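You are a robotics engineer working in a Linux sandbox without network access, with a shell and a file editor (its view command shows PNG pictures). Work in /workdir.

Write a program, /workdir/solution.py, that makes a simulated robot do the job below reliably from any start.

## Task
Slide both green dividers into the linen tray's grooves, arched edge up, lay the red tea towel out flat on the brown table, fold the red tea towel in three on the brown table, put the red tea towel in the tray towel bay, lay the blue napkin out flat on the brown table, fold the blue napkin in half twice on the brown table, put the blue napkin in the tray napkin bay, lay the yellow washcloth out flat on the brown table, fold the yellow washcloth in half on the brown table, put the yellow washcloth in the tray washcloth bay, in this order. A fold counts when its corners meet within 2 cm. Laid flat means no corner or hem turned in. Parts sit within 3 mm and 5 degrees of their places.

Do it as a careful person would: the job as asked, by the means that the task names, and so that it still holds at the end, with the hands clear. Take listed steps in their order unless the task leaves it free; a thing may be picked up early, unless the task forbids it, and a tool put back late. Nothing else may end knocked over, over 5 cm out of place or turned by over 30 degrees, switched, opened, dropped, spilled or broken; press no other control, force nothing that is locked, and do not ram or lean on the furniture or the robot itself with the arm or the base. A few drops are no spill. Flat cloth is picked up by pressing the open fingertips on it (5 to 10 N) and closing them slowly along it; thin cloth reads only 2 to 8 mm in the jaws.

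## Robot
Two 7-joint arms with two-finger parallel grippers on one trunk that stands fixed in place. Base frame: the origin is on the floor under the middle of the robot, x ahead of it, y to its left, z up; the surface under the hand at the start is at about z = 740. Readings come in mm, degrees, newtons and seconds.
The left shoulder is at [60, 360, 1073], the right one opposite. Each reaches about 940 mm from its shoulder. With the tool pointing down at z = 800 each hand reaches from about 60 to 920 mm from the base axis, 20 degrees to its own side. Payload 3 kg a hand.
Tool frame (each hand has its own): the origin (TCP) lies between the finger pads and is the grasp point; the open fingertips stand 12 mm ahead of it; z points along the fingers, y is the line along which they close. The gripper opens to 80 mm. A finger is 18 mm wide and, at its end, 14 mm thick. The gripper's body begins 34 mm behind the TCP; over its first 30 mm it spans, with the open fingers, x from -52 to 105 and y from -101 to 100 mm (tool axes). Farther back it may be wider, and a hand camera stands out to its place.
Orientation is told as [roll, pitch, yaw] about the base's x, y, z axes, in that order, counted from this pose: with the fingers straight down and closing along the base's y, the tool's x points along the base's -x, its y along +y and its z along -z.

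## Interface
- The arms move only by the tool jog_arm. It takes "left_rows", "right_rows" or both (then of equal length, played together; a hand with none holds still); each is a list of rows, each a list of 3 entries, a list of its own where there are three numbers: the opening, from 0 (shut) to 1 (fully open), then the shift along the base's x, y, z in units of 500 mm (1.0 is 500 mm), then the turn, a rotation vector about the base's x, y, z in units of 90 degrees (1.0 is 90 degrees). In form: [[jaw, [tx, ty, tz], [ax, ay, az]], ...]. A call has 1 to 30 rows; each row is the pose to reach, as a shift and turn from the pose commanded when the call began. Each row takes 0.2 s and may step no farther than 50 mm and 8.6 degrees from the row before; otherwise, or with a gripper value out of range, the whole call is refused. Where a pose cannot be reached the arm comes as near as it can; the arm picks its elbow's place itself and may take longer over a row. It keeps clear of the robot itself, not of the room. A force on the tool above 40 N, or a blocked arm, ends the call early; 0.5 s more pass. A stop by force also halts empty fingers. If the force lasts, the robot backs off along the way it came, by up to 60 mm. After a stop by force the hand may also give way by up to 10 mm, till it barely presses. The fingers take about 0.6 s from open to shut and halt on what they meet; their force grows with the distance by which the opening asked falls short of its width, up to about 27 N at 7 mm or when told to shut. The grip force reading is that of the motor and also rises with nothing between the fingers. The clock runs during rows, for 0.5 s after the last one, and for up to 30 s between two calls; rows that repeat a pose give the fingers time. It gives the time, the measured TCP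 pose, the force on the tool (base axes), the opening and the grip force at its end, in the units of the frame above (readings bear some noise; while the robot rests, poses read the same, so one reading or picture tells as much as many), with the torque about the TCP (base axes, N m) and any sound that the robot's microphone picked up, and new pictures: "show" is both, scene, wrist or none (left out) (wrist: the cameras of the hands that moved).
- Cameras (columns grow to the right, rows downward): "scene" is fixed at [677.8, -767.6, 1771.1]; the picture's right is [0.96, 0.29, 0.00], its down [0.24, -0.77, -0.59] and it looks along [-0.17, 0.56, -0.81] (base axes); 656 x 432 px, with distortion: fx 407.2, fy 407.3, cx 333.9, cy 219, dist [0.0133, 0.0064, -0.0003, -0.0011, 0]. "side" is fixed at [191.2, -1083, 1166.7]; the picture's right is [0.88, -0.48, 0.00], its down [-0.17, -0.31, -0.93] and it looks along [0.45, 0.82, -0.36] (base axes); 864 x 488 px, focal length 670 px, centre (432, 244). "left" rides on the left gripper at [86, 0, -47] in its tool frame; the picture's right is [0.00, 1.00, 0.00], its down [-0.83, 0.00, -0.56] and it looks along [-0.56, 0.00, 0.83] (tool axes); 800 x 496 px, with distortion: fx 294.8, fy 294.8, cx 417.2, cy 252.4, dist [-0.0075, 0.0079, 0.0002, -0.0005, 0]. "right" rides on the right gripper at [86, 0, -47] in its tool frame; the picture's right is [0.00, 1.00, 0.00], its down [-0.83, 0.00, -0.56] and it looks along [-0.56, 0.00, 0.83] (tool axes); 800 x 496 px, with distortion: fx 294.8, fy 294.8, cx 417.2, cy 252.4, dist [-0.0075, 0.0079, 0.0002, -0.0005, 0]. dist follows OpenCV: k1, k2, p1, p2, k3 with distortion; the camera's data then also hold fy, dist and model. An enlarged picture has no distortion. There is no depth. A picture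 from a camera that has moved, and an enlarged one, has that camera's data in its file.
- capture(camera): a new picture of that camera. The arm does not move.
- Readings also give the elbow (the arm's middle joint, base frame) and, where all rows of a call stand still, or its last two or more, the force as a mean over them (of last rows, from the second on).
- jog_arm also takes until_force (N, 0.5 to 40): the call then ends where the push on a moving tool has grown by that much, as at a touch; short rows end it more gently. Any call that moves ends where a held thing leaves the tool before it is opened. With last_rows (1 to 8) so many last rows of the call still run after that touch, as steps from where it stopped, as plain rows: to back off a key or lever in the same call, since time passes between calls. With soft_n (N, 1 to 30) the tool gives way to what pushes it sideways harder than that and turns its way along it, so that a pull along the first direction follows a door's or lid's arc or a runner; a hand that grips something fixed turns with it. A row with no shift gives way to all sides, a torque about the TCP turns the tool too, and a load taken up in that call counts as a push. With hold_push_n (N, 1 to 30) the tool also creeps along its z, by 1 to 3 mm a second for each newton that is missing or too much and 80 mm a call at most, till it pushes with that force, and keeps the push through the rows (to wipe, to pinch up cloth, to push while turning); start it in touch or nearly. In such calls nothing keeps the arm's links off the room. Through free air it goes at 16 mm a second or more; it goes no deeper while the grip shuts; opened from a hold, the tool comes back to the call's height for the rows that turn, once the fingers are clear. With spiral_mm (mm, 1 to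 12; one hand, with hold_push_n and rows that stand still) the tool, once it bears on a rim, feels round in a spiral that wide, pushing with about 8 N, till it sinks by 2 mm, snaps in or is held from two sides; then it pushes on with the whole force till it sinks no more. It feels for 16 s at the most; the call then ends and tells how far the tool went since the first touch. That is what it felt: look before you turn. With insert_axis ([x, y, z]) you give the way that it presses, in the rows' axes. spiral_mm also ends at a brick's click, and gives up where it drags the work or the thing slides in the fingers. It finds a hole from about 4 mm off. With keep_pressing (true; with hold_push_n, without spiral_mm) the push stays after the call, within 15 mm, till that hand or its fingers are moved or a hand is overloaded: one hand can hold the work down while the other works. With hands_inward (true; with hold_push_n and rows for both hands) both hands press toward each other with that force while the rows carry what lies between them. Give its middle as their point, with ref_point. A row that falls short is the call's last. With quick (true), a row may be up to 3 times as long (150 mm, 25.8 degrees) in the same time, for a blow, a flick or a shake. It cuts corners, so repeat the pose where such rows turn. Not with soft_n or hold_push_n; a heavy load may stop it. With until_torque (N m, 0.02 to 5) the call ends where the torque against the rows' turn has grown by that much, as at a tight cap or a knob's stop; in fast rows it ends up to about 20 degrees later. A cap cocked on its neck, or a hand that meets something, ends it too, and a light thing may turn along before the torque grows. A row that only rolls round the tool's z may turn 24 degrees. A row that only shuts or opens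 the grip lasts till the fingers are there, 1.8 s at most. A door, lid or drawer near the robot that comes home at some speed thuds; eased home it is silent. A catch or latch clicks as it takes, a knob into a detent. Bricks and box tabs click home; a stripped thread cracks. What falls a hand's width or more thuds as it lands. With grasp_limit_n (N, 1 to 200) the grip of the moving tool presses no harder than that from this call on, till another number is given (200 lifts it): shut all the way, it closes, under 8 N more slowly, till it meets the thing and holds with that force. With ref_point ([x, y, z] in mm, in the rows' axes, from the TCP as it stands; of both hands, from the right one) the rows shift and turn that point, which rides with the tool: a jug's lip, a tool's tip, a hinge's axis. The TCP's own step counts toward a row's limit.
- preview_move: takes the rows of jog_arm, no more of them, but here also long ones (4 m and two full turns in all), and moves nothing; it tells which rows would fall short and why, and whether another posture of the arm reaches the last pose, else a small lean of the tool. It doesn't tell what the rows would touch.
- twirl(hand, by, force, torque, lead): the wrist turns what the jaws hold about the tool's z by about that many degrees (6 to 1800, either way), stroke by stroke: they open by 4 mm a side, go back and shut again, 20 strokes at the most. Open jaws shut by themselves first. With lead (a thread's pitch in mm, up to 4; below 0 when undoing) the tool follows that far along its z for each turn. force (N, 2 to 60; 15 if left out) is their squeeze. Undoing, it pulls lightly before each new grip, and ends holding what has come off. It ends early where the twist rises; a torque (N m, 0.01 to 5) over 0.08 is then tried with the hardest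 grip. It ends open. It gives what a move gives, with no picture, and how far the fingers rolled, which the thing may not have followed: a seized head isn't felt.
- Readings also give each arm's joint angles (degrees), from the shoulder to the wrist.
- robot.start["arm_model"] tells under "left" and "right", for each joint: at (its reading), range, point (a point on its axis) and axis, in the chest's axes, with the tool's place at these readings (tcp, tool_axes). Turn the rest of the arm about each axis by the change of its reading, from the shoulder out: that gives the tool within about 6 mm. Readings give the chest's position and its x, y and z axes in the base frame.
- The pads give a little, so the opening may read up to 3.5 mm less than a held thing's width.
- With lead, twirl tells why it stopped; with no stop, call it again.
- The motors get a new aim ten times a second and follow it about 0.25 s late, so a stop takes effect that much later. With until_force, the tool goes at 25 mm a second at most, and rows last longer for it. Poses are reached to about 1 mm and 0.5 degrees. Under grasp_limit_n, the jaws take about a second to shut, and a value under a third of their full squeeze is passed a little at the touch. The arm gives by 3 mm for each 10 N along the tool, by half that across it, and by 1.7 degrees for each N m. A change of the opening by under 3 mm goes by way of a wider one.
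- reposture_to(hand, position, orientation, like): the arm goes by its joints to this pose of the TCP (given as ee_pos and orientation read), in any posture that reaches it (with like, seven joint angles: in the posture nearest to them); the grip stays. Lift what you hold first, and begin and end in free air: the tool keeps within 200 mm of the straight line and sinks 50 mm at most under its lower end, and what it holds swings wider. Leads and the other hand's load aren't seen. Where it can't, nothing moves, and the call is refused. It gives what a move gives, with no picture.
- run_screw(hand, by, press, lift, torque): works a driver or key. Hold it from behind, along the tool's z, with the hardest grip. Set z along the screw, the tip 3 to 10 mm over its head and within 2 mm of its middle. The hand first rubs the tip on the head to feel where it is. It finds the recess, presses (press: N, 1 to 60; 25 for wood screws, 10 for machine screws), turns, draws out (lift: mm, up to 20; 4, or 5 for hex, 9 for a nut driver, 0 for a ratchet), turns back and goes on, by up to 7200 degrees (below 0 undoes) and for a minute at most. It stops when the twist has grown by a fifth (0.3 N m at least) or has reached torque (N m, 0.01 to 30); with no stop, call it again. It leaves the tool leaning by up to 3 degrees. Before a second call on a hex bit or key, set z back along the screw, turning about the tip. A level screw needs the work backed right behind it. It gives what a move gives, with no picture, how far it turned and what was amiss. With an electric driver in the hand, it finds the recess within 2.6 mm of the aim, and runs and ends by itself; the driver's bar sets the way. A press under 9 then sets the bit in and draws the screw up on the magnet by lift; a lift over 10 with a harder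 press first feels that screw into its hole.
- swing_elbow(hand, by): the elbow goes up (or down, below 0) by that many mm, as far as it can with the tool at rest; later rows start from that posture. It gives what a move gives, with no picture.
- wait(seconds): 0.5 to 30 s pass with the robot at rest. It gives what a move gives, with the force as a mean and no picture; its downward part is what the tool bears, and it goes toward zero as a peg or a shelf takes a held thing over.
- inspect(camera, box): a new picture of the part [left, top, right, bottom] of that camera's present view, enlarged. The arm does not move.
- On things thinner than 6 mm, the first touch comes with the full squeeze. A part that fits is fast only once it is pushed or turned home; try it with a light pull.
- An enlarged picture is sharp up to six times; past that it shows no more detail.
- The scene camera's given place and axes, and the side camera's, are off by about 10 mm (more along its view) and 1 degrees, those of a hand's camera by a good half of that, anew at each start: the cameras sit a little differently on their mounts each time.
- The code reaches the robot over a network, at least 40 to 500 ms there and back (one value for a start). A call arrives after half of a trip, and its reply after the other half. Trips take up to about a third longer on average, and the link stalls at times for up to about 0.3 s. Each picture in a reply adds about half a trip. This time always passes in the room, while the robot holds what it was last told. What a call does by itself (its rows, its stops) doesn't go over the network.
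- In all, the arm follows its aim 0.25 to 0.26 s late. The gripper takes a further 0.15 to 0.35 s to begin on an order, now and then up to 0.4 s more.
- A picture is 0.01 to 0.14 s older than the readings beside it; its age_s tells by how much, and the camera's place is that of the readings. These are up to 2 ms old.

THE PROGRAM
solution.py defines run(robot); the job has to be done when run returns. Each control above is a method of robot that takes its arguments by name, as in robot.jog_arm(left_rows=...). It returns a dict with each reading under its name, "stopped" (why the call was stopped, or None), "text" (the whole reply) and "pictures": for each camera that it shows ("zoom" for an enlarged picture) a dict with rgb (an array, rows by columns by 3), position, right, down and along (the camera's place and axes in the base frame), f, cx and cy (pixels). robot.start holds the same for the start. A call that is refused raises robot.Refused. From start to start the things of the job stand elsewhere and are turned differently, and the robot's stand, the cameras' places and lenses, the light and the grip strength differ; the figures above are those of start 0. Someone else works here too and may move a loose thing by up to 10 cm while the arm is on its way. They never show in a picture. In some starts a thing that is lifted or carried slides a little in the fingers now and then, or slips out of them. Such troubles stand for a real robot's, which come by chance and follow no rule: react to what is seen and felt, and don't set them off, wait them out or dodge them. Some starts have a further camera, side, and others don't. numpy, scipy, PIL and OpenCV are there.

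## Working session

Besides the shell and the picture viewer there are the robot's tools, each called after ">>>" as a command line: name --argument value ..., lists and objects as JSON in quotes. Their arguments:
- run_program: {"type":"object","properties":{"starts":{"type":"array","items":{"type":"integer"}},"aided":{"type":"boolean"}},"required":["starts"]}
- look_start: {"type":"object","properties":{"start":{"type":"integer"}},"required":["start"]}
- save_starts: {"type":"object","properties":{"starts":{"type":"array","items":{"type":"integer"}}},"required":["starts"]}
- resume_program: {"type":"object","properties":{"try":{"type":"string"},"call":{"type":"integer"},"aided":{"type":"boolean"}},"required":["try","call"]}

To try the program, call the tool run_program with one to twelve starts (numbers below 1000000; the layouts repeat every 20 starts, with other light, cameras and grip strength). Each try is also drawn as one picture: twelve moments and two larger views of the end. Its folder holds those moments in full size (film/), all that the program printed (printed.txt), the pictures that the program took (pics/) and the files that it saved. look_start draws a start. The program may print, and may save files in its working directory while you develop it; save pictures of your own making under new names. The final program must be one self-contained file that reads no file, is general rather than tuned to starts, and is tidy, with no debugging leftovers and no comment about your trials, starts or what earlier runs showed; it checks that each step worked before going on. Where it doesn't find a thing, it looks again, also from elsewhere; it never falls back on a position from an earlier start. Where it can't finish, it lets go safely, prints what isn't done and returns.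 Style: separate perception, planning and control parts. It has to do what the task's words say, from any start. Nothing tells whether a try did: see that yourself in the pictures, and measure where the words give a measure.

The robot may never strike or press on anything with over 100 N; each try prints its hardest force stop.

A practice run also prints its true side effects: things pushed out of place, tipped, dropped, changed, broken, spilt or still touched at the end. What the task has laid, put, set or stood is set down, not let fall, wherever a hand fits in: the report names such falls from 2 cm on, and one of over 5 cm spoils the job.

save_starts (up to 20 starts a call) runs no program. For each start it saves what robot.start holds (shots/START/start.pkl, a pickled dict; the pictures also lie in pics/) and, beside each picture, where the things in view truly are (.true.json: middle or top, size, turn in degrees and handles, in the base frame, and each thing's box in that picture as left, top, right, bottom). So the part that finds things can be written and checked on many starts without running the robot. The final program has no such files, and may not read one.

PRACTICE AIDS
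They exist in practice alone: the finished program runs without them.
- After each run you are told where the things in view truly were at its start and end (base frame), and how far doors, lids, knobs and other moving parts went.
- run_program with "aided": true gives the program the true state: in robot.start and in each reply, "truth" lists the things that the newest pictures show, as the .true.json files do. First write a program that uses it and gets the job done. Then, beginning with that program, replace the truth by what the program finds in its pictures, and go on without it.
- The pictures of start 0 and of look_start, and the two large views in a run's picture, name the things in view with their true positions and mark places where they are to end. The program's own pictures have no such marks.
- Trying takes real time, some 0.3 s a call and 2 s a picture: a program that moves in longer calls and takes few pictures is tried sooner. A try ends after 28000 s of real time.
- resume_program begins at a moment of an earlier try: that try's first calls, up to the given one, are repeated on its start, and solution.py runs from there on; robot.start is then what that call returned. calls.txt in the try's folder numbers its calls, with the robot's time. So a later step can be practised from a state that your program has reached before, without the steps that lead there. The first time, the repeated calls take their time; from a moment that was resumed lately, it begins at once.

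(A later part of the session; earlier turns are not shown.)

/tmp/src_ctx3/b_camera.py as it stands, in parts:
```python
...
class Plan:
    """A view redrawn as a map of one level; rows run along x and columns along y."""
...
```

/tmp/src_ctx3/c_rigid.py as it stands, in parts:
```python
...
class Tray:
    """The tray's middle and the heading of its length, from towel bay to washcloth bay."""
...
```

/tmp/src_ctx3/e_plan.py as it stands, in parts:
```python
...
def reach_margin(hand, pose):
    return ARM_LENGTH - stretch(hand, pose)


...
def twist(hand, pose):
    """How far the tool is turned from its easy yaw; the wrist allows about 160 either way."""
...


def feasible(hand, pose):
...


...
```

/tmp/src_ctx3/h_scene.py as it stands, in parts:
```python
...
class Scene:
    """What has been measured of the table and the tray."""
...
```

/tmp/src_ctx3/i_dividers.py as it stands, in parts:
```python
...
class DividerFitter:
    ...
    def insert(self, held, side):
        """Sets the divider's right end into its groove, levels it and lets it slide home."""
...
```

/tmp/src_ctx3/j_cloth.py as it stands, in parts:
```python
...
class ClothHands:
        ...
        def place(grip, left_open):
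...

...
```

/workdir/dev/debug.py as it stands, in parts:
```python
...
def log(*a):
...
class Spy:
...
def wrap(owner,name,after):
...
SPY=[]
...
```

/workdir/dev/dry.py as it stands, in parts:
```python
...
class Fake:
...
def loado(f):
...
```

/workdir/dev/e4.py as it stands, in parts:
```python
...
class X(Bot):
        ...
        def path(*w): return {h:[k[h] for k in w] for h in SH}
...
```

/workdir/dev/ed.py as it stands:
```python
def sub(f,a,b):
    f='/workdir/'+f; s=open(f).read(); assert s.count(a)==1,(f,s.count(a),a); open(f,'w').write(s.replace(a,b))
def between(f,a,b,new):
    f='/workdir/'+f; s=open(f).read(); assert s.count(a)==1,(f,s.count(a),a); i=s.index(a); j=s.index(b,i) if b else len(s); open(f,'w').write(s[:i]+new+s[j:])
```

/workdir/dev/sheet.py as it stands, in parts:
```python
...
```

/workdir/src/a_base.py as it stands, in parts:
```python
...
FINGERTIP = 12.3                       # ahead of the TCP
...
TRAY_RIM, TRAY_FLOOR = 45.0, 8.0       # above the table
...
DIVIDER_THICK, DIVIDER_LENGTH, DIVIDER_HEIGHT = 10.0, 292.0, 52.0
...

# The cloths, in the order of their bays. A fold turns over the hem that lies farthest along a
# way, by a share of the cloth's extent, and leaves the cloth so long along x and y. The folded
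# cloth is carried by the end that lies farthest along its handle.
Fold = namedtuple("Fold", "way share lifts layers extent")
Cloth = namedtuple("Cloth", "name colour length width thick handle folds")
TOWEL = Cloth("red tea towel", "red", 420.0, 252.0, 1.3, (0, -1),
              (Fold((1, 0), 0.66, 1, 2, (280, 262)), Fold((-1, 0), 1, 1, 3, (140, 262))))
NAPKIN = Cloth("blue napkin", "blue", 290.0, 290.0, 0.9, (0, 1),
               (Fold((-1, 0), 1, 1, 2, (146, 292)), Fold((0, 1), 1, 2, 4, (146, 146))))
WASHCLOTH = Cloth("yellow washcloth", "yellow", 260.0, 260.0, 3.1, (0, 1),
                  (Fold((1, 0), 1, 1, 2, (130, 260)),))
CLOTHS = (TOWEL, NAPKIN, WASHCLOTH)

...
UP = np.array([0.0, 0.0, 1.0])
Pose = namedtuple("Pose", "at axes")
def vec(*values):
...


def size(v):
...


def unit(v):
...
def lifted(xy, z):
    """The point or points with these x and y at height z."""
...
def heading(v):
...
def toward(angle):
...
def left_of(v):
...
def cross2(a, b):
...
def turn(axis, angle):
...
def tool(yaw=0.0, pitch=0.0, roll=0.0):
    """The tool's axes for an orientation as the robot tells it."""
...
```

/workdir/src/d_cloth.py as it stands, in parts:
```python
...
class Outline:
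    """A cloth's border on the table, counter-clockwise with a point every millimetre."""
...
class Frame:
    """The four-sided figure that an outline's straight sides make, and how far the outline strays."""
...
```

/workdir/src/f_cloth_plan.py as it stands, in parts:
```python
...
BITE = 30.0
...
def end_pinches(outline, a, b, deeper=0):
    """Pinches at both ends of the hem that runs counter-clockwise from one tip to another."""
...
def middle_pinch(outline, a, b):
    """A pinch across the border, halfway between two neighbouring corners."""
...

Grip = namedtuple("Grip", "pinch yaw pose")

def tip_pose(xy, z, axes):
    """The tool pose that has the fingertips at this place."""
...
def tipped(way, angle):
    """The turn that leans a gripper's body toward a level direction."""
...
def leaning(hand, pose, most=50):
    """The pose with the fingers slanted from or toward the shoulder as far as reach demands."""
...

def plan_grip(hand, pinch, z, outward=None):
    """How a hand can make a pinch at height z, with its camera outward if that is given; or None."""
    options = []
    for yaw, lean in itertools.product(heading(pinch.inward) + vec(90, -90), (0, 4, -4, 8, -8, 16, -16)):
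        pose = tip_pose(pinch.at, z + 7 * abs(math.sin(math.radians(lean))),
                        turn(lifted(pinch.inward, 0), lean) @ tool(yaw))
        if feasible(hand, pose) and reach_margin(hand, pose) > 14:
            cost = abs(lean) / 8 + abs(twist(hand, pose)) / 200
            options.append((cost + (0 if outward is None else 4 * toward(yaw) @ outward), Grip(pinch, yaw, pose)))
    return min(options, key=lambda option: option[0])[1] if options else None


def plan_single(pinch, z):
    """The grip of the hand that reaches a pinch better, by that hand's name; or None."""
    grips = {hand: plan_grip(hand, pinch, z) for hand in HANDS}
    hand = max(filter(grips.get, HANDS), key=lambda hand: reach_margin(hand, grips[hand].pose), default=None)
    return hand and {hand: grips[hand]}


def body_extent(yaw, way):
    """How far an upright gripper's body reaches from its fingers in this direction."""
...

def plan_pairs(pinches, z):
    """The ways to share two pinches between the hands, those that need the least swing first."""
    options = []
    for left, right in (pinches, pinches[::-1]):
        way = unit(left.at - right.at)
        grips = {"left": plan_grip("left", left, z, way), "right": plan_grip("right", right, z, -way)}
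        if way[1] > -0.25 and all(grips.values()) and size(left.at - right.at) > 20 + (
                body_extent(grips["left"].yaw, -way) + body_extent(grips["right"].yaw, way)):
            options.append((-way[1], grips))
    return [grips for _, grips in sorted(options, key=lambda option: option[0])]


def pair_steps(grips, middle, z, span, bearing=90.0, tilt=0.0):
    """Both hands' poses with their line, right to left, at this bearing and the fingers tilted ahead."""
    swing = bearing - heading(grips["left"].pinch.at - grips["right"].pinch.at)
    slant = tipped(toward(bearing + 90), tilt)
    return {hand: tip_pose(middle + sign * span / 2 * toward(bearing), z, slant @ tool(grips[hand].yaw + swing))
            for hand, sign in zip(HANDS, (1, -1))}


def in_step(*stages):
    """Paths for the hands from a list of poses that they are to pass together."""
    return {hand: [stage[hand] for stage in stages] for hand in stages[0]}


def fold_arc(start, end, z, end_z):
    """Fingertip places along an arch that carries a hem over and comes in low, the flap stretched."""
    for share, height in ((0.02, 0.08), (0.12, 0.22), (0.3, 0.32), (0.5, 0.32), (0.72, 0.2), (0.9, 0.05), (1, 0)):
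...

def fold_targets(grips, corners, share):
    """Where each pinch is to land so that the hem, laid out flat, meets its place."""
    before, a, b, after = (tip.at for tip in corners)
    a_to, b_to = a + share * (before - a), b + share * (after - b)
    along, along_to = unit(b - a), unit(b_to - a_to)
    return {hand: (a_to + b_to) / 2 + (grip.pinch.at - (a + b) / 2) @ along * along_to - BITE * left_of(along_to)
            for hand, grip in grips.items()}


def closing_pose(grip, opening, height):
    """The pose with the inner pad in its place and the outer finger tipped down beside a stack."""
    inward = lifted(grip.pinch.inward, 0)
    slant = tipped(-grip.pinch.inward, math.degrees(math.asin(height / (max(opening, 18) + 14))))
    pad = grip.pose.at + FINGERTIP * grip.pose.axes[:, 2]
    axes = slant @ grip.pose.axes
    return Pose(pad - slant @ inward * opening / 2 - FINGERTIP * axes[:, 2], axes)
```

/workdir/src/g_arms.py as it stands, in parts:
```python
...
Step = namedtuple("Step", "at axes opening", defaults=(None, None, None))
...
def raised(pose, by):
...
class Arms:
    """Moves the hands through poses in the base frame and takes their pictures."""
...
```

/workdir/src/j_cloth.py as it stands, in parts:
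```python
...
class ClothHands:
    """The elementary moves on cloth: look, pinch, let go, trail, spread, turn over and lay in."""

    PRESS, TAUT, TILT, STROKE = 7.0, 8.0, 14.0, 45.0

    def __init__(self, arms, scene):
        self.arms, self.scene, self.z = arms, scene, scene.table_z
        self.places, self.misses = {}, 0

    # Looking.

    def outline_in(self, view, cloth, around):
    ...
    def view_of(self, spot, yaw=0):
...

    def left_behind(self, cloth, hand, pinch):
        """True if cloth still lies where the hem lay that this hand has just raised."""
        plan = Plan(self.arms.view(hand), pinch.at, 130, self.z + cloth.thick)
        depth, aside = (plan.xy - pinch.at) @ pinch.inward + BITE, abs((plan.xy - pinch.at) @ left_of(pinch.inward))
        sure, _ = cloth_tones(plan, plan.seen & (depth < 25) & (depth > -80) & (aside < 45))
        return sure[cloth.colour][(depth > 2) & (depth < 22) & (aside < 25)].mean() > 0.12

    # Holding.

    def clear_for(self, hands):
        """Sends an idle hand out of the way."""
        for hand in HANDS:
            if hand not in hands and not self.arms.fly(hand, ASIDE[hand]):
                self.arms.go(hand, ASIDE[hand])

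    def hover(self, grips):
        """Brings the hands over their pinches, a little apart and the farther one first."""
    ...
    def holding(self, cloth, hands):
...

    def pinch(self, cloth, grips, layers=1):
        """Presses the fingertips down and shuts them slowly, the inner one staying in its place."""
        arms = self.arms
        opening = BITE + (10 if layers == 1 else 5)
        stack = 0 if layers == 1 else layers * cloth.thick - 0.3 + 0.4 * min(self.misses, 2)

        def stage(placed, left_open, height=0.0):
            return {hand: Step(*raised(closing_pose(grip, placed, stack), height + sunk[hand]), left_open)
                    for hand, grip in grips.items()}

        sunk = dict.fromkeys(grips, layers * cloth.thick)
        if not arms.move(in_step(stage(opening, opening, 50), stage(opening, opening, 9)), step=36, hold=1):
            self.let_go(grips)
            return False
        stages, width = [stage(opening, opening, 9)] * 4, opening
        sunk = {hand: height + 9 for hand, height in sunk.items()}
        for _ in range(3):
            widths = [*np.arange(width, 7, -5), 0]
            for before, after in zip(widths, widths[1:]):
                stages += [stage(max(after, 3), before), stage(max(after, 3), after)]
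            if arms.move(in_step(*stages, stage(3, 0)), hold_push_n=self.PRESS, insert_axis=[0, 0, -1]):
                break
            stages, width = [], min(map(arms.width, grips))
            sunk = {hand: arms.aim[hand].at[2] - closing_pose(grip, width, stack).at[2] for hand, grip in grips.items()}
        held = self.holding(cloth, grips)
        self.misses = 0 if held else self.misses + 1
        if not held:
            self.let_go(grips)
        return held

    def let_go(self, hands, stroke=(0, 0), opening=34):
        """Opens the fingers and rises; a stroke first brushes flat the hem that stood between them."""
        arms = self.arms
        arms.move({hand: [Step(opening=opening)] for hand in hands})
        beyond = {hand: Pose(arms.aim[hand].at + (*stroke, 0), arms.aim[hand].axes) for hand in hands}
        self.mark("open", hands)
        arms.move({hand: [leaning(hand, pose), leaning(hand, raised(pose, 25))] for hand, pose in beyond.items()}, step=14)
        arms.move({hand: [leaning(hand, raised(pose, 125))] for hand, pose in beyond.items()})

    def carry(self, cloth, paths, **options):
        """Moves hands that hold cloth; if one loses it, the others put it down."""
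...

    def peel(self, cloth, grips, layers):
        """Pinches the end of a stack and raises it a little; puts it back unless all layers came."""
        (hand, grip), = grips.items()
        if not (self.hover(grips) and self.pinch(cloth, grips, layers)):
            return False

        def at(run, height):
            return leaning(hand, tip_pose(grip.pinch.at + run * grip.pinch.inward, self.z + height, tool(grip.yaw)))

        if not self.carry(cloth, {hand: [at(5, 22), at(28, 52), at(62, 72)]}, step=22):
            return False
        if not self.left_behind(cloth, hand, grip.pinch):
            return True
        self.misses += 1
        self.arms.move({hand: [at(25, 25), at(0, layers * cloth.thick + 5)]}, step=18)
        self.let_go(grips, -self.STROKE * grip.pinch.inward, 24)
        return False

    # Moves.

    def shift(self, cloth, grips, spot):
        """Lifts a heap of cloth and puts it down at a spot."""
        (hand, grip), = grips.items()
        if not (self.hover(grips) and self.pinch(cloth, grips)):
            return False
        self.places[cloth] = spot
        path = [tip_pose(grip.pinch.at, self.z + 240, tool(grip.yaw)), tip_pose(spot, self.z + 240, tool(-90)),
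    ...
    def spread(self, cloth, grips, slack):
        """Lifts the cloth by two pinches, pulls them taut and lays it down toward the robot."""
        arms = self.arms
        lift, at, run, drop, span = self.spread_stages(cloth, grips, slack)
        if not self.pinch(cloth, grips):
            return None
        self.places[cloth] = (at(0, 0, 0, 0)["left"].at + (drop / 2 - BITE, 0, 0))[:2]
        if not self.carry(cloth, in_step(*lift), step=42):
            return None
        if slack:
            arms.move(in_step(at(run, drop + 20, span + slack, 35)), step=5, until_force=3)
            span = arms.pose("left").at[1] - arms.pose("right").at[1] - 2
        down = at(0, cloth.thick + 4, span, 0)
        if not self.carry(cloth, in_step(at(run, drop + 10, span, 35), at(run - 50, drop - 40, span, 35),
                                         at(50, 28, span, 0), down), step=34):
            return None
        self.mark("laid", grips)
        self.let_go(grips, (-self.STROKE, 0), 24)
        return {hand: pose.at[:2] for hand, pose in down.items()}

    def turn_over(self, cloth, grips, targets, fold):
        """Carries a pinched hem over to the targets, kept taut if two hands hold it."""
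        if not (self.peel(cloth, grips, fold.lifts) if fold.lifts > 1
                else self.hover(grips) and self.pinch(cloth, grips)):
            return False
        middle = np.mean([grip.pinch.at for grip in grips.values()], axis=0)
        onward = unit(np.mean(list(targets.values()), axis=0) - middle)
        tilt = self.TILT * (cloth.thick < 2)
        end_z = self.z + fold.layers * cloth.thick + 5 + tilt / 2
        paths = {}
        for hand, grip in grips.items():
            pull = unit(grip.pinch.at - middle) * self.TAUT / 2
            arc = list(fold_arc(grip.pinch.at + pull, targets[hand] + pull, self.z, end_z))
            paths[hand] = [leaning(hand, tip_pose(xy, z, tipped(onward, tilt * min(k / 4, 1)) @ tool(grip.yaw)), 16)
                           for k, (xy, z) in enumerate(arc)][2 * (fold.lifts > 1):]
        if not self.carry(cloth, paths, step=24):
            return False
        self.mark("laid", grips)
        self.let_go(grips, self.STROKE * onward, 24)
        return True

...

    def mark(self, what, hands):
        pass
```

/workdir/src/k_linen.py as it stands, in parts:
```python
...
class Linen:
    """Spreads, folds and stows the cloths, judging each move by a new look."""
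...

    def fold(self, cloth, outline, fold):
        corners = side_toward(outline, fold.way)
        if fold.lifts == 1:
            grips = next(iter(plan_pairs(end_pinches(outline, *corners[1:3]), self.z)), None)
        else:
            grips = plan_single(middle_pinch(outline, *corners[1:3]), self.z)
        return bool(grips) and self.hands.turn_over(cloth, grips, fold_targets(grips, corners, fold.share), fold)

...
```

View /workdir/v/a.png

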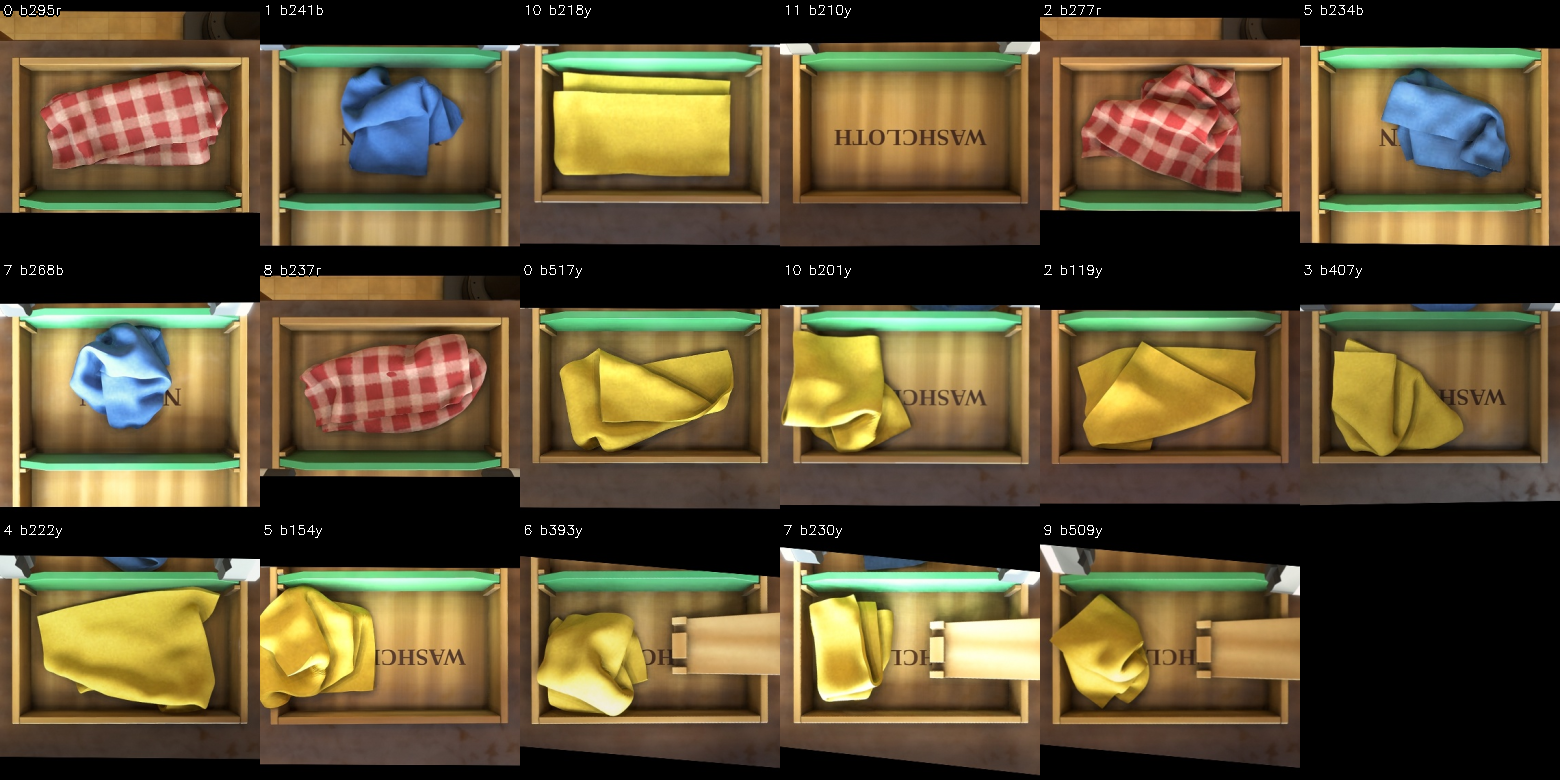

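```bash
cd /workdir; ls runs/010_start6 | grep -v jpg | grep -v pkl; cat runs/010_start6/printed.txt | tail -5; grep -n "scene\|TRAY" runs/010_start6/log.txt | tail -5; python3 dev/sheet.py v/a.png 3 520 runs/010_start6/b393y.jpg $(ls runs/010_start6/film/* | tail -2)
```

```text
calls.txt
film
film.png
log.txt
pics
printed.txt
solution.py
10:    TRAY (array([ 625.7, -480.8]), np.float64(0.24))
32:    TRAY (array([ 625.5, -479.3]), np.float64(0.25))
38:    TRAY (array([ 625.5, -478.7]), np.float64(0.21))
61:    TRAY (array([ 625.5, -478.7]), np.float64(0.22))
65:scene 740.9915874599722 296.0 631.0 -37.96840314531424
3
```

View /workdir/v/a.png

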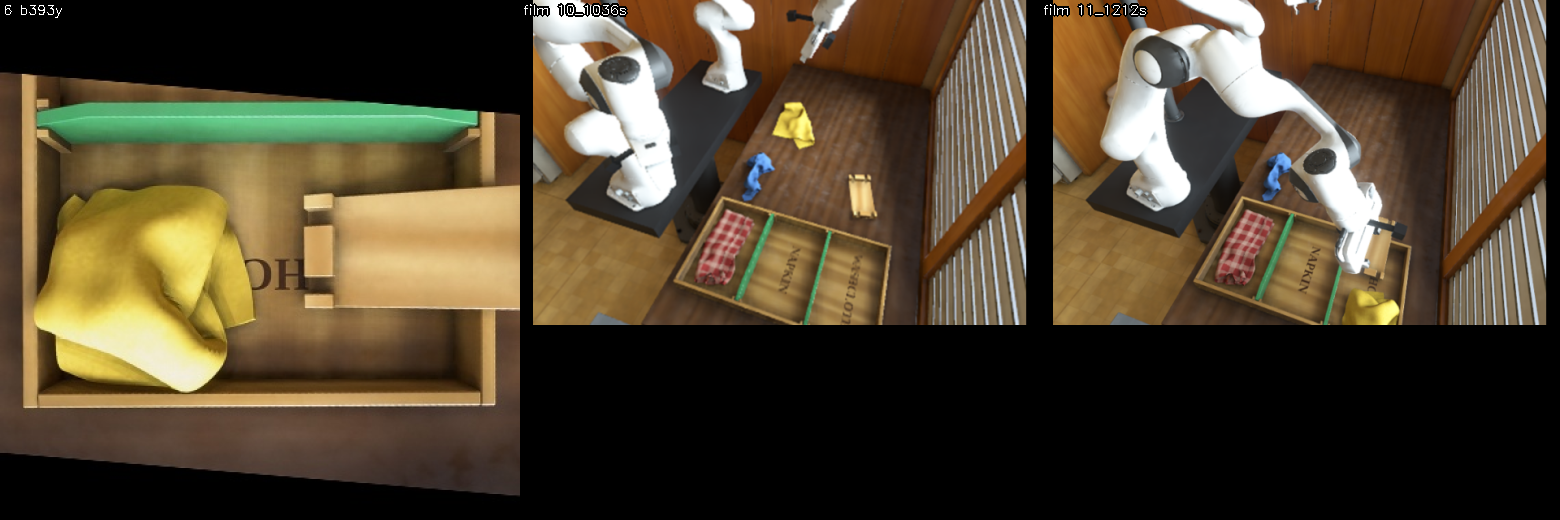

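```bash
cd /workdir; cat > /tmp/w.py <<'E'
import sys; sys.path.insert(0,'/workdir/dev')
exec(open('/workdir/dev/dry.py').read())
import re
for s in range(12):
    d=f'/workdir/runs/013_start{s}'; n=0; prev=None; want=False
    for l in open(d+'/log.txt'):
        m=re.match(r'\[(\d+)\]',l)
        if m: n=int(m[1]); last=l
        if l.startswith('NOTE t '): want=re.findall(r'[lr]:(\[[^\]]*\])',last),l.strip()[7:40]
        if l.startswith('   LOOK'):
            if want:
                out=[]
                for k in (prev,n):
                    o,c=loado(f'{d}/p{k:03d}.pkl'); F=Frame(o); C_=F.corners
                    out.append('x %.0f,%.0f..%.0f,%.0f y %.0f..%.0f'%(C_[3,0],C_[0,0],C_[2,0],C_[1,0],C_[:2,1].mean(),C_[2:,1].mean()))
                print(s,c.colour,' -> '.join(out),want)
            want=False; prev=n
E
python3 /tmp/w.py
```

```text
0 red x 357,352..748,744 y -12..242 -> x 357,357..618,616 y -14..244 (['[506.5,236.1,761.6]', '[509.8,-5.4,762.1]'], '14,38,22 [2.8, 3.0] [array([ 0.3,')
0 red x 357,357..618,616 y -14..244 -> x 496,497..624,625 y -14..250 (['[590.3,233.1,766.9]', '[586.4,-6.2,764.1]'], '14,0,30 [2.1, 2.8] [array([ 0.6, ')
1 blue x 399,399..678,677 y -14..279 -> x 539,545..677,680 y -15..282 (['[654.8,272.7,768.8]', '[661.8,-13.1,769.4]'], '25,0,22 [2.4, 2.3] [array([ 0.8, ')
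1 blue x 539,545..677,680 y -15..282 -> x 536,551..680,697 y -23..127 (['[611.0,12.7,760.0]'], '0,45,30 [3.2] [array([0.2, 0. , 0')
1 red x 387,366..792,763 y -41..211 -> x 382,369..647,632 y -29..226 (['[546.7,207.7,762.5]', '[527.2,-29.3,762.7]'], '14,0,30 [2.6, 2.6] [array([-1. , ')
2 red x 355,376..765,788 y 13..265 -> x 337,360..610,636 y 7..261 (['[525.2,251.0,757.4]', '[542.7,19.8,759.3]'], '0,45,30 [2.9, 2.2] [array([-0.1, ')
2 red x 337,360..610,636 y 7..261 -> x 471,506..607,646 y 11..269 (['[581.8,263.3,768.0]', '[605.5,25.9,765.8]'], '14,45,30 [1.8, 2.4] [array([ 1.2,')
5 blue x 399,397..689,689 y -3..286 -> x 548,551..696,696 y -14..285 (['[661.7,271.4,764.5]', '[659.3,1.2,764.8]'], '14,0,30 [2.0, 2.2] [array([-0.5, ')
5 blue x 548,549..696,695 y -12..275 -> x 548,553..702,694 y -17..167 (['[621.4,16.3,760.4]'], '0,45,30 [1.7] [array([-0.2,  0. ,')
7 blue x 398,390..681,679 y 5..296 -> x 541,534..685,673 y -6..294 (['[656.7,277.1,763.2]', '[651.6,9.6,763.0]'], '14,0,30 [2.1, 1.9] [array([ 0.1, ')
7 blue x 539,533..685,674 y -6..287 -> x 528,531..687,669 y -25..148 (['[605.0,24.2,759.1]'], '0,45,30 [1.5] [array([-0.8, -0.3,')
8 red x 359,358..751,750 y -5..249 -> x 359,358..599,615 y -2..250 (['[513.0,242.0,764.0]', '[508.8,1.8,761.2]'], '14,38,22 [2.1, 2.2] [array([ 0.1,')
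8 red x 359,358..599,615 y -2..250 -> x 485,486..611,617 y -3..254 (['[573.5,240.3,766.8]', '[588.2,4.7,767.5]'], '14,0,30 [2.4, 1.9] [array([ 0.3, ')
10 yellow x 379,365..647,631 y -20..239 -> x 378,357..514,499 y -17..246 (['[406.4,236.4,761.5]', '[393.2,-3.5,761.4]'], '14,0,30 [3.8, 3.0] [array([ 0.1, ')
11 yellow x 397,395..647,647 y 9..271 -> x 337,349..484,501 y 16..279 (['[426.9,261.6,762.1]', '[425.7,20.3,760.1]'], '25,45,30 [2.7, 2.4] [array([ 1.4,')
```

```bash
cd /workdir; cp -r src dev/src_013; cat > /tmp/e.py <<'E'
from ed import *
between('src/a_base.py','# The cloths, in the order of their bays.','CLOTHS = (','''# The cloths, in the order of their bays. A fold turns over the hem that lies farthest along a
# way, by a share of the cloth's extent, and leaves the cloth so long along x and y. A pinched
# hem comes to lie so far beyond the fingers.
Fold = namedtuple("Fold", "way share lifts layers extent")
Cloth = namedtuple("Cloth", "name colour length width thick overhang folds")
TOWEL = Cloth("red tea towel", "red", 420.0, 252.0, 1.3, 30,
              (Fold((-1, 0), 0.66, 1, 2, (277, 252)), Fold((1, 0), 1, 1, 3, (140, 252))))
NAPKIN = Cloth("blue napkin", "blue", 290.0, 290.0, 0.9, 30,
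               (Fold((0, 1), 1, 1, 2, (290, 145)), Fold((-1, 0), 1, 2, 4, (145, 145))))
WASHCLOTH = Cloth("yellow washcloth", "yellow", 260.0, 260.0, 3.1, 14,
                  (Fold((-1, 0), 1, 1, 2, (128, 260)),))
''')
f='src/f_cloth_plan.py'
sub(f,'Grip = namedtuple("Grip", "pinch yaw pose")','''# A hand's way to make a pinch: its yaw, its axes while it carries and its pose while it shuts.
Grip = namedtuple("Grip", "pinch yaw axes pose")
# How the fingers shut: how much deeper in the inner one starts, their opening, its share of the
# travel, how much lower the outer one stands, and the push on the table.
Nip = namedtuple("Nip", "deeper opening drift step press")
HEM_NIP = Nip(0, 40, 0, 0, 7)''')
between(f,'def plan_grip(','def plan_single','''def plan_grip(hand, pinch, z, outward=None, splay=0):
    """How a hand can make a pinch at height z, its camera and its splay outward if given; or None."""
    options = []
    for yaw, lean in itertools.product(heading(pinch.inward) + vec(90, -90), (0, 4, -4, 8, -8, 16, -16)):
        side = 0 if outward is None else toward(yaw) @ outward
        axes = tipped(toward(yaw) * np.sign(side), splay) @ tool(yaw) if splay else tool(yaw)
        leant = turn(lifted(pinch.inward, 0), lean) @ axes
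        pose = tip_pose(pinch.at, z + 7 * size(leant[:2, 2]), leant)
        if feasible(hand, pose) and reach_margin(hand, pose) > 14 and size(leant[:2, 2]) < 0.3 and (
                not splay or pose.axes[:2, 2] @ outward < -0.13):
            options.append((abs(lean) / 8 + abs(twist(hand, pose)) / 200 + 4 * side, Grip(pinch, yaw, axes, pose)))
    return min(options, key=lambda option: option[0])[1] if options else None


''')
between(f,'def plan_pairs(','def pair_steps','''def plan_pairs(pinches, z):
    """The ways to share two pinches between the hands, those that need the least swing first."""
    options = []
    for left, right in (pinches, pinches[::-1]):
        way, span = unit(left.at - right.at), size(left.at - right.at)
        splay = 12 * (span < 150)
        grips = {"left": plan_grip("left", left, z, way, splay), "right": plan_grip("right", right, z, -way, splay)}
        if way[1] > -0.25 and all(grips.values()) and span + 2 * splay > 20 + (
                body_extent(grips["left"].yaw, -way) + body_extent(grips["right"].yaw, way)):
            options.append((-way[1], grips))
    return [grips for _, grips in sorted(options, key=lambda option: option[0])]


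def middle_of(grips):
    return np.mean([grip.pinch.at for grip in grips.values()], axis=0)


def carried(grips, middle, z, swing=0.0, wider=0.0, slant=np.eye(3)):
    """The hands' poses with the middle of their pinches at a place, swung about it and pulled wider."""
    poses, rotation = {}, turn(UP, swing)
    for hand, grip in grips.items():
        arm = rotation[:2, :2] @ (grip.pinch.at - middle_of(grips))
        poses[hand] = leaning(hand, tip_pose(middle + arm + unit(arm) * wider / 2, z, slant @ rotation @ grip.axes))
    return poses


''')
between(f,'def fold_targets','def closing_pose','''def fold_target(grips, frame, share, overhang):
    """Where the pinches' middle is to land, and their swing, for the hem to meet its place."""
    before, a, b, after = frame.corners
    a_to, b_to = a + share * (before - a), b + share * (after - b)
    along, along_to = unit(b - a), unit(b_to - a_to)
    return ((a_to + b_to) / 2 + (middle_of(grips) - (a + b) / 2) @ along * along_to - overhang * left_of(along_to),
            math.degrees(math.asin(cross2(along, along_to))))


''')
between(f,'def closing_pose',None,'''def closing_pose(grip, nip, opening):
    """The tool's pose when the fingers have shut to this opening."""
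    inward = lifted(grip.pinch.inward, 0)
    slant = tipped(-grip.pinch.inward, math.degrees(math.asin(nip.step / (max(opening, 18) + 14))))
    pad = grip.pose.at + FINGERTIP * grip.pose.axes[:, 2] + inward * (nip.deeper - nip.drift * (nip.opening - opening))
    axes = slant @ grip.pose.axes
    return Pose(pad - slant @ inward * opening / 2 - FINGERTIP * axes[:, 2], axes)
''')
f='src/j_cloth.py'
sub(f,'    PRESS, TAUT, TILT, STROKE = 7.0, 8.0, 14.0, 45.0','    TAUT, TILT, STROKE, DROP = 8.0, 14.0, 45.0, 0.0')
between(f,'    def left_behind','    # Holding.','')
between(f,'    def pinch(','    def let_go','''    def pinch(self, cloth, grips, nip=HEM_NIP, layers=1):
        """Presses the fingertips down and shuts them slowly."""
        arms = self.arms

        def stage(placed, left_open, height=0.0):
            return {hand: Step(*raised(closing_pose(grip, nip, placed), height + sunk[hand]), left_open)
                    for hand, grip in grips.items()}

        sunk, width = dict.fromkeys(grips, layers * cloth.thick), nip.opening
        if not arms.move(in_step(stage(width, width, 50), stage(width, width, 9)), step=36, hold=1):
            self.let_go(grips)
            return False
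        stages = [stage(width, width, 9)] * 4
        sunk = {hand: height + 9 for hand, height in sunk.items()}
        for _ in range(3):
            widths = [*np.arange(width, 7, -max(5, width / 9)), 0]
            for before, after in zip(widths, widths[1:]):
                stages += [stage(max(after, 3), before), stage(max(after, 3), after)]
            if arms.move(in_step(*stages, stage(3, 0)), hold_push_n=nip.press, insert_axis=[0, 0, -1]):
                break
            stages, width = [], min(map(arms.width, grips))
            sunk = {hand: arms.aim[hand].at[2] - closing_pose(grip, nip, width).at[2] for hand, grip in grips.items()}
        held = self.holding(cloth, grips)
        self.misses = 0 if held else self.misses + 1
        if not held:
            self.let_go(grips)
        return held

''')
between(f,'    def peel(','    # Moves.','')
sub(f,'        down = at(0, cloth.thick + 4, span, 0)\n','        down = at(-self.DROP, cloth.thick + 4 + self.DROP, span, 0)\n')
sub(f,'at(50, 28, span, 0), down)','at(50, 28 + self.DROP, span, 0), down)')
sub(f,'self.let_go(grips, (-self.STROKE, 0), 24)','self.let_go(grips, (-self.STROKE - self.DROP, 0), 24)')
between(f,'    def turn_over','    def mark','''    def turn_over(self, cloth, grips, frame, fold, nip):
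        """Carries a pinched hem over, kept taut, and lays it on its place."""
        if not (self.hover(grips) and self.pinch(cloth, grips, nip, fold.lifts)):
            return False
        start, (end, swing) = middle_of(grips), fold_target(grips, frame, fold.share, cloth.overhang + nip.deeper / 2)
        onward, tilt = unit(end - start), self.TILT * (cloth.thick < 2)
        arc = fold_arc(start, end, self.z, self.z + fold.layers * cloth.thick + 5 + tilt / 2)
        if not self.carry(cloth, in_step(*(
                carried(grips, xy, z, swing * k / 6, self.TAUT, tipped(onward, tilt * min(k / 4, 1)))
                for k, (xy, z) in enumerate(arc))), step=24):
            return False
        self.mark("laid", grips)
        self.let_go(grips, self.STROKE * onward, 24)
        return True

    def lay_in(self, cloth, grips, depth, nip):
        """Lets a folded cloth hang from its last crease and lays it into its bay."""
        tray, floor_z = self.scene.tray, self.z + TRAY_FLOOR
        inward = unit(sum(grip.pinch.inward for grip in grips.values()))
        bay, bite = tray.bay(CLOTHS.index(cloth)), BITE + nip.deeper
        way, hang = -tray.along * np.sign(tray.along[0]), depth - bite
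        swing = (heading(-way) - heading(inward) + 180) % 360 - 180
        start, end = bay - way * (depth / 2 + 4), bay + way * (depth / 2 - bite - 4)
        clear_z = floor_z + DIVIDER_HEIGHT + hang + 45
        if not (self.hover(grips) and self.pinch(cloth, grips, nip, cloth.folds[-1].layers)):
            return False

        def at(xy, z, swing=swing):
            return carried(grips, xy, z, swing, self.TAUT)

        over = self.places[cloth] = middle_of(grips) + 0.75 * hang * inward
        if not self.carry(cloth, in_step(at(middle_of(grips) + 4 * inward, self.z + 22, 0),
                                         at((middle_of(grips) + over) / 2, self.z + 0.7 * hang, 0),
                                         at(over, self.z + hang + 10, 0), at(over, clear_z, 0)), step=28):
            return False
        self.mark("hang", grips)
        self.places[cloth] = bay
        if not (self.carry(cloth, in_step(at(bay, clear_z)), step=30, hold=2)
                and self.carry(cloth, in_step(at(bay, floor_z + hang + 24), at(start, floor_z + hang + 22)),
                               step=20, hold=1)):
            return False
        self.mark("in", grips)
        if not self.carry(cloth, in_step(at(start + 6 * way, floor_z + hang), at(start + 40 * way, floor_z + hang - 22),
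                                         at(end - 15 * way, floor_z + 36), at(end, floor_z + 17)), step=16):
            return False
        self.mark("down", grips)
        self.let_go(grips, 16 * way, 24)
        return True

''')
f='src/k_linen.py'
between(f,'    def fold(self',None,'''    def fold(self, cloth, outline, fold, nip=HEM_NIP):
        frame = Frame(outline, fold.way)
        grips = next(iter(plan_pairs(end_pinches(outline, *frame.tips[1:3]), self.z)), None)
        return bool(grips) and self.hands.turn_over(cloth, grips, frame, fold, nip)

    def stow(self, cloth, outline, nip=HEM_NIP):
        frame = Frame(outline, (-1, 0))
        if cloth is TOWEL:
            grips = next(iter(plan_pairs(end_pinches(outline, *frame.tips[1:3]), self.z)), {"": None})
        else:
            grips = {"right": plan_grip("right", middle_pinch(outline, *frame.tips[1:3]), self.z, vec(0, -1))}
        return all(grips.values()) and self.hands.lay_in(cloth, grips, frame.sides[1::2].mean(), nip)


def is_flat(outline, cloth):
    frame = Frame(outline)
    error = frame.sides - (cloth.width, cloth.length) * 2
    return frame.cut.max() < 10.5 and frame.bulge < 12 and error.min() > -14 - 2 * (cloth is TOWEL) and error.max() < 13
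''')
E
PYTHONPATH=dev python3 /tmp/e.py
cat > dev/x4.py <<'E'
def rect(x0,x1,y0,y1,a=0):
    p=Plan.__new__(Plan); p.origin=vec(100,-300); p.cell=1.; st=np.arange(860.); p.xy=p.origin+np.stack(np.meshgrid(st,st,indexing='ij'),-1); p.seen=np.ones((860,860),bool); p.rgb=np.zeros((860,860,3),np.uint8)
    d=p.xy-((x0+x1)/2,(y0+y1)/2)
    return Outline(p,(abs(d@toward(a))<(x1-x0)/2)&(abs(d@toward(a+90))<(y1-y0)/2))
def EXP(robot,key):
    Z=810
    arms=Arms(robot); sc=Scene(arms); ry=[-55,16][key%2]; sc.table_z,sc.near_x,sc.wall_y,sc.rest_y,sc.tray=Z,300,628,ry,Tray((625,-480),0)
    L=Linen.__new__(Linen); L.arms,L.scene,L.z=arms,sc,Z; H=L.hands=ClothHands(arms,sc); y=ry+45
    H.holding=lambda *h:True; arms.view=lambda *a:None; arms.width=lambda h:3
    mv=arms.move
    def move(paths,**k):
        if 'hold_push_n' in k: k={}
        r=mv(paths,**k)
        if not r: log('NOTE FAILED',sys._getframe(1).f_code.co_name,[(arms.pose(h).at-Step(*p[-1]).at) for h,p in paths.items() if Step(*p[-1]).at is not None])
        return r
    arms.move=move
    wrap(Arms,'can_move',lambda r,*a: log('NOTE can_move',r)); wrap(Arms,'fly',lambda r,s,h,p: r or log('NOTE nofly',h,p.at))
    F1=NAPKIN.folds[0]; F1b=F1._replace(way=(0,-1)); F2=NAPKIN.folds[1]
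    A=[lambda:L.fold(NAPKIN,rect(380,672,y,y+292),F1),lambda:L.fold(NAPKIN,rect(380,672,y,y+140),F2),lambda:L.fold(NAPKIN,rect(380,672,y,y+125),F2),lambda:L.stow(NAPKIN,rect(526,672,y,y+146))]
    B=[lambda:L.fold(NAPKIN,rect(380,672,y,y+292),F1b),lambda:L.fold(NAPKIN,rect(380,672,y+150,y+290),F2),lambda:L.fold(NAPKIN,rect(380,672,y,y+292,8),F1),lambda:L.fold(NAPKIN,rect(380,672,y,y+292,-8),F1)]
    C=[lambda:L.fold(TOWEL,rect(355,775,y,y+252),TOWEL.folds[0]),lambda:L.fold(TOWEL,rect(495,775,y,y+252),TOWEL.folds[1]),lambda:L.stow(TOWEL,rect(495,635,y,y+252)),
       lambda:L.stow(WASHCLOTH,rect(510,640,y,y+260))]
    for i,f in enumerate([A,B,C][key//2%3]):
        H.view_of(vec(500,130)); t=arms.reading['t']; r=f(); log('NOTE',i,r and getattr(r,'kind',r),round(arms.reading['t']-t))
E
dev/build.sh dev/x4.py; cat > /tmp/d2.py <<'E'
exec(open('/workdir/dev/dry.py').read())
for key in range(6):
    fk=Fake(); sp=Spy(fk); SPY[:]=[sp]
    exec(open('/workdir/dev/x4.py').read()); EXP(sp,key); print(key,fk.worst[:6])
E
python3 /tmp/d2.py; grep NOTE /tmp/log.txt | tr '\n' ';'
```

```text
0 []
1 []
2 []
3 []
4 []
5 []
NOTE 0 True 20;NOTE 1 True 20;NOTE 2 True 20;NOTE 3 True 30;NOTE 0 True 20;NOTE 1 True 20;NOTE 2 True 20;NOTE 3 True 30;NOTE 0 True 20;NOTE 1 True 20;NOTE 2 True 20;NOTE 3 True 20;NOTE 0 True 21;NOTE 1 True 20;NOTE 2 True 20;NOTE 3 True 20;NOTE 0 True 20;NOTE 1 True 20;NOTE 2 True 30;NOTE 3 True 30;NOTE 0 True 20;NOTE 1 True 20;NOTE 2 True 30;NOTE 3 True 30;
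```

>>> run_program --starts '[0,1,2,3,4,5]' --aided true

```text
start 0: the program ran to its end; ended at 127 s after 45 calls; force stops 0; side effects: none; picture: runs/014_start0/film.png
truly, at the start (base frame, mm): tray divider middle [779.0, -143.0, 771.0], turned 1.0 degrees; tray divider middle [827.0, -142.0, 771.0], turned 1.0 degrees; red tea towel middle [449.0, 341.0, 761.0]; brown table top [655.0, -60.0, 740.0], turned 90.0 degrees; tray towel bay top [434.0, -480.0, 748.0], turned 90.0 degrees; blue napkin middle [675.0, 374.0, 756.0]; tray napkin bay top [625.0, -480.0, 748.0], turned 90.0 degrees; yellow washcloth middle [716.0, 123.0, 758.0]; tray washcloth bay top [817.0, -480.0, 748.0], turned 90.0 degrees; slotted rest middle [803.0, -142.0, 750.0], turned -89.0 degrees; linen tray middle [625.0, -480.0, 762.0], turned 0.0 degrees
truly, at the end (base frame, mm): tray divider middle [779.0, -143.0, 771.0], turned 1.0 degrees; tray divider middle [827.0, -142.0, 771.0], turned 1.0 degrees; red tea towel middle [449.0, 341.0, 761.0]; brown table top [655.0, -60.0, 740.0], turned 90.0 degrees; tray towel bay top [434.0, -480.0, 748.0], turned 90.0 degrees; blue napkin middle [675.0, 374.0, 756.0]; tray napkin bay top [625.0, -480.0, 748.0], turned 90.0 degrees; yellow washcloth middle [716.0, 123.0, 758.0]; tray washcloth bay top [817.0, -480.0, 748.0], turned 90.0 degrees; linen tray middle [625.0, -480.0, 762.0], turned 0.0 degrees

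start 1: the program ran to its end; ended at 134 s after 48 calls; force stops 0; side effects: none; picture: runs/014_start1/film.png
truly, at the start (base frame, mm): tray divider middle [652.0, -155.0, 771.0], turned 9.0 degrees; tray divider middle [699.0, -147.0, 771.0], turned 9.0 degrees; red tea towel middle [449.0, 341.0, 761.0]; brown table top [655.0, -60.0, 740.0], turned 90.0 degrees; tray towel bay top [434.0, -480.0, 748.0], turned 90.0 degrees; blue napkin middle [675.0, 374.0, 756.0]; tray napkin bay top [625.0, -480.0, 748.0], turned 90.0 degrees; yellow washcloth middle [716.0, 123.0, 758.0]; tray washcloth bay top [817.0, -480.0, 748.0], turned 90.0 degrees; slotted rest middle [675.0, -151.0, 750.0], turned -81.0 degrees; linen tray middle [625.0, -480.0, 762.0], turned 0.0 degrees
truly, at the end (base frame, mm): tray divider middle [652.0, -155.0, 771.0], turned 9.0 degrees; tray divider middle [699.0, -147.0, 771.0], turned 9.0 degrees; red tea towel middle [449.0, 341.0, 761.0]; brown table top [655.0, -60.0, 740.0], turned 90.0 degrees; tray towel bay top [434.0, -480.0, 748.0], turned 90.0 degrees; blue napkin middle [675.0, 374.0, 756.0]; tray napkin bay top [625.0, -480.0, 748.0], turned 90.0 degrees; yellow washcloth middle [716.0, 123.0, 758.0]; tray washcloth bay top [817.0, -480.0, 748.0], turned 90.0 degrees; linen tray middle [625.0, -480.0, 762.0], turned 0.0 degrees; slotted rest middle [675.0, -151.0, 750.0], turned -81.0 degrees

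start 2: the program ran to its end; ended at 136 s after 44 calls; force stops 0; side effects: none; picture: runs/014_start2/film.png
truly, at the start (base frame, mm): tray divider middle [682.0, -152.0, 771.0], turned 24.0 degrees; tray divider middle [726.0, -133.0, 771.0], turned 24.0 degrees; red tea towel middle [449.0, 341.0, 761.0]; brown table top [655.0, -60.0, 740.0], turned 90.0 degrees; tray towel bay top [434.0, -480.0, 748.0], turned 90.0 degrees; blue napkin middle [675.0, 374.0, 756.0]; tray napkin bay top [625.0, -480.0, 748.0], turned 90.0 degrees; yellow washcloth middle [716.0, 123.0, 758.0]; tray washcloth bay top [817.0, -480.0, 748.0], turned 90.0 degrees; slotted rest middle [704.0, -142.0, 750.0], turned -66.0 degrees; linen tray middle [625.0, -480.0, 762.0], turned 0.0 degrees
truly, at the end (base frame, mm): tray divider middle [682.0, -152.0, 771.0], turned 24.0 degrees; tray divider middle [726.0, -133.0, 771.0], turned 24.0 degrees; red tea towel middle [449.0, 341.0, 761.0]; brown table top [655.0, -60.0, 740.0], turned 90.0 degrees; tray towel bay top [434.0, -480.0, 748.0], turned 90.0 degrees; blue napkin middle [675.0, 374.0, 756.0]; tray napkin bay top [625.0, -480.0, 748.0], turned 90.0 degrees; yellow washcloth middle [716.0, 123.0, 758.0]; tray washcloth bay top [817.0, -480.0, 748.0], turned 90.0 degrees; slotted rest middle [704.0, -142.0, 750.0], turned -66.0 degrees

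start 3: the program ran to its end; ended at 139 s after 44 calls; force stops 0; side effects: none; picture: runs/014_start3/film.png
truly, at the start (base frame, mm): tray divider middle [644.0, -118.0, 771.0], turned 0.0 degrees; tray divider middle [692.0, -118.0, 771.0], turned 0.0 degrees; red tea towel middle [449.0, 340.0, 761.0]; brown table top [655.0, -60.0, 740.0], turned 90.0 degrees; tray towel bay top [434.0, -480.0, 748.0], turned 90.0 degrees; blue napkin middle [675.0, 374.0, 756.0]; tray napkin bay top [625.0, -480.0, 748.0], turned 90.0 degrees; yellow washcloth middle [716.0, 122.0, 758.0]; tray washcloth bay top [817.0, -480.0, 748.0], turned 90.0 degrees; slotted rest middle [668.0, -118.0, 750.0], turned -90.0 degrees; linen tray middle [625.0, -480.0, 762.0], turned 0.0 degrees
truly, at the end (base frame, mm): tray divider middle [644.0, -118.0, 771.0], turned 0.0 degrees; tray divider middle [692.0, -118.0, 771.0], turned 0.0 degrees; red tea towel middle [449.0, 340.0, 761.0]; brown table top [655.0, -60.0, 740.0], turned 90.0 degrees; tray towel bay top [434.0, -480.0, 748.0], turned 90.0 degrees; blue napkin middle [675.0, 374.0, 756.0]; tray napkin bay top [625.0, -480.0, 748.0], turned 90.0 degrees; yellow washcloth middle [716.0, 122.0, 758.0]; tray washcloth bay top [817.0, -480.0, 748.0], turned 90.0 degrees; slotted rest middle [668.0, -118.0, 750.0], turned -90.0 degrees

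start 4: the program ran to its end; ended at 153 s after 51 calls; force stops 0; side effects: none; picture: runs/014_start4/film.png
truly, at the start (base frame, mm): tray divider middle [728.0, -74.0, 771.0], turned -1.0 degrees; tray divider middle [776.0, -75.0, 771.0], turned -1.0 degrees; red tea towel middle [399.0, 390.0, 761.0]; brown table top [605.0, -10.0, 740.0], turned 90.0 degrees; tray towel bay top [384.0, -430.0, 748.0], turned 90.0 degrees; blue napkin middle [625.0, 424.0, 756.0]; tray napkin bay top [575.0, -430.0, 748.0], turned 90.0 degrees; yellow washcloth middle [666.0, 172.0, 758.0]; tray washcloth bay top [767.0, -430.0, 748.0], turned 90.0 degrees; linen tray middle [575.0, -430.0, 762.0], turned 0.0 degrees; slotted rest middle [752.0, -75.0, 750.0], turned -91.0 degrees
truly, at the end (base frame, mm): tray divider middle [728.0, -74.0, 771.0], turned -1.0 degrees; tray divider middle [776.0, -75.0, 771.0], turned -1.0 degrees; red tea towel middle [399.0, 390.0, 761.0]; brown table top [605.0, -10.0, 740.0], turned 90.0 degrees; tray towel bay top [384.0, -430.0, 748.0], turned 90.0 degrees; blue napkin middle [625.0, 424.0, 756.0]; tray napkin bay top [575.0, -430.0, 748.0], turned 90.0 degrees; yellow washcloth middle [666.0, 172.0, 758.0]; tray washcloth bay top [767.0, -430.0, 748.0], turned 90.0 degrees; linen tray middle [575.0, -430.0, 762.0], turned 0.0 degrees

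start 5: the program ran to its end; ended at 142 s after 51 calls; force stops 0; side effects: none; picture: runs/014_start5/film.png
truly, at the start (base frame, mm): tray divider middle [786.0, -131.0, 771.0], turned 2.0 degrees; tray divider middle [834.0, -129.0, 771.0], turned 2.0 degrees; red tea towel middle [449.0, 340.0, 761.0]; brown table top [655.0, -60.0, 740.0], turned 90.0 degrees; tray towel bay top [434.0, -480.0, 748.0], turned 90.0 degrees; blue napkin middle [675.0, 374.0, 756.0]; tray napkin bay top [625.0, -480.0, 748.0], turned 90.0 degrees; yellow washcloth middle [716.0, 122.0, 758.0]; tray washcloth bay top [817.0, -480.0, 748.0], turned 90.0 degrees; linen tray middle [625.0, -480.0, 762.0], turned 0.0 degrees; slotted rest middle [810.0, -130.0, 750.0], turned -88.0 degrees
truly, at the end (base frame, mm): tray divider middle [786.0, -131.0, 771.0], turned 2.0 degrees; tray divider middle [834.0, -129.0, 771.0], turned 2.0 degrees; red tea towel middle [449.0, 340.0, 761.0]; brown table top [655.0, -60.0, 740.0], turned 90.0 degrees; tray towel bay top [434.0, -480.0, 748.0], turned 90.0 degrees; blue napkin middle [675.0, 374.0, 756.0]; tray napkin bay top [625.0, -480.0, 748.0], turned 90.0 degrees; yellow washcloth middle [716.0, 122.0, 758.0]; tray washcloth bay top [817.0, -480.0, 748.0], turned 90.0 degrees; linen tray middle [625.0, -480.0, 762.0], turned 0.0 degrees; slotted rest middle [810.0, -130.0, 750.0], turned -88.0 degrees
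```

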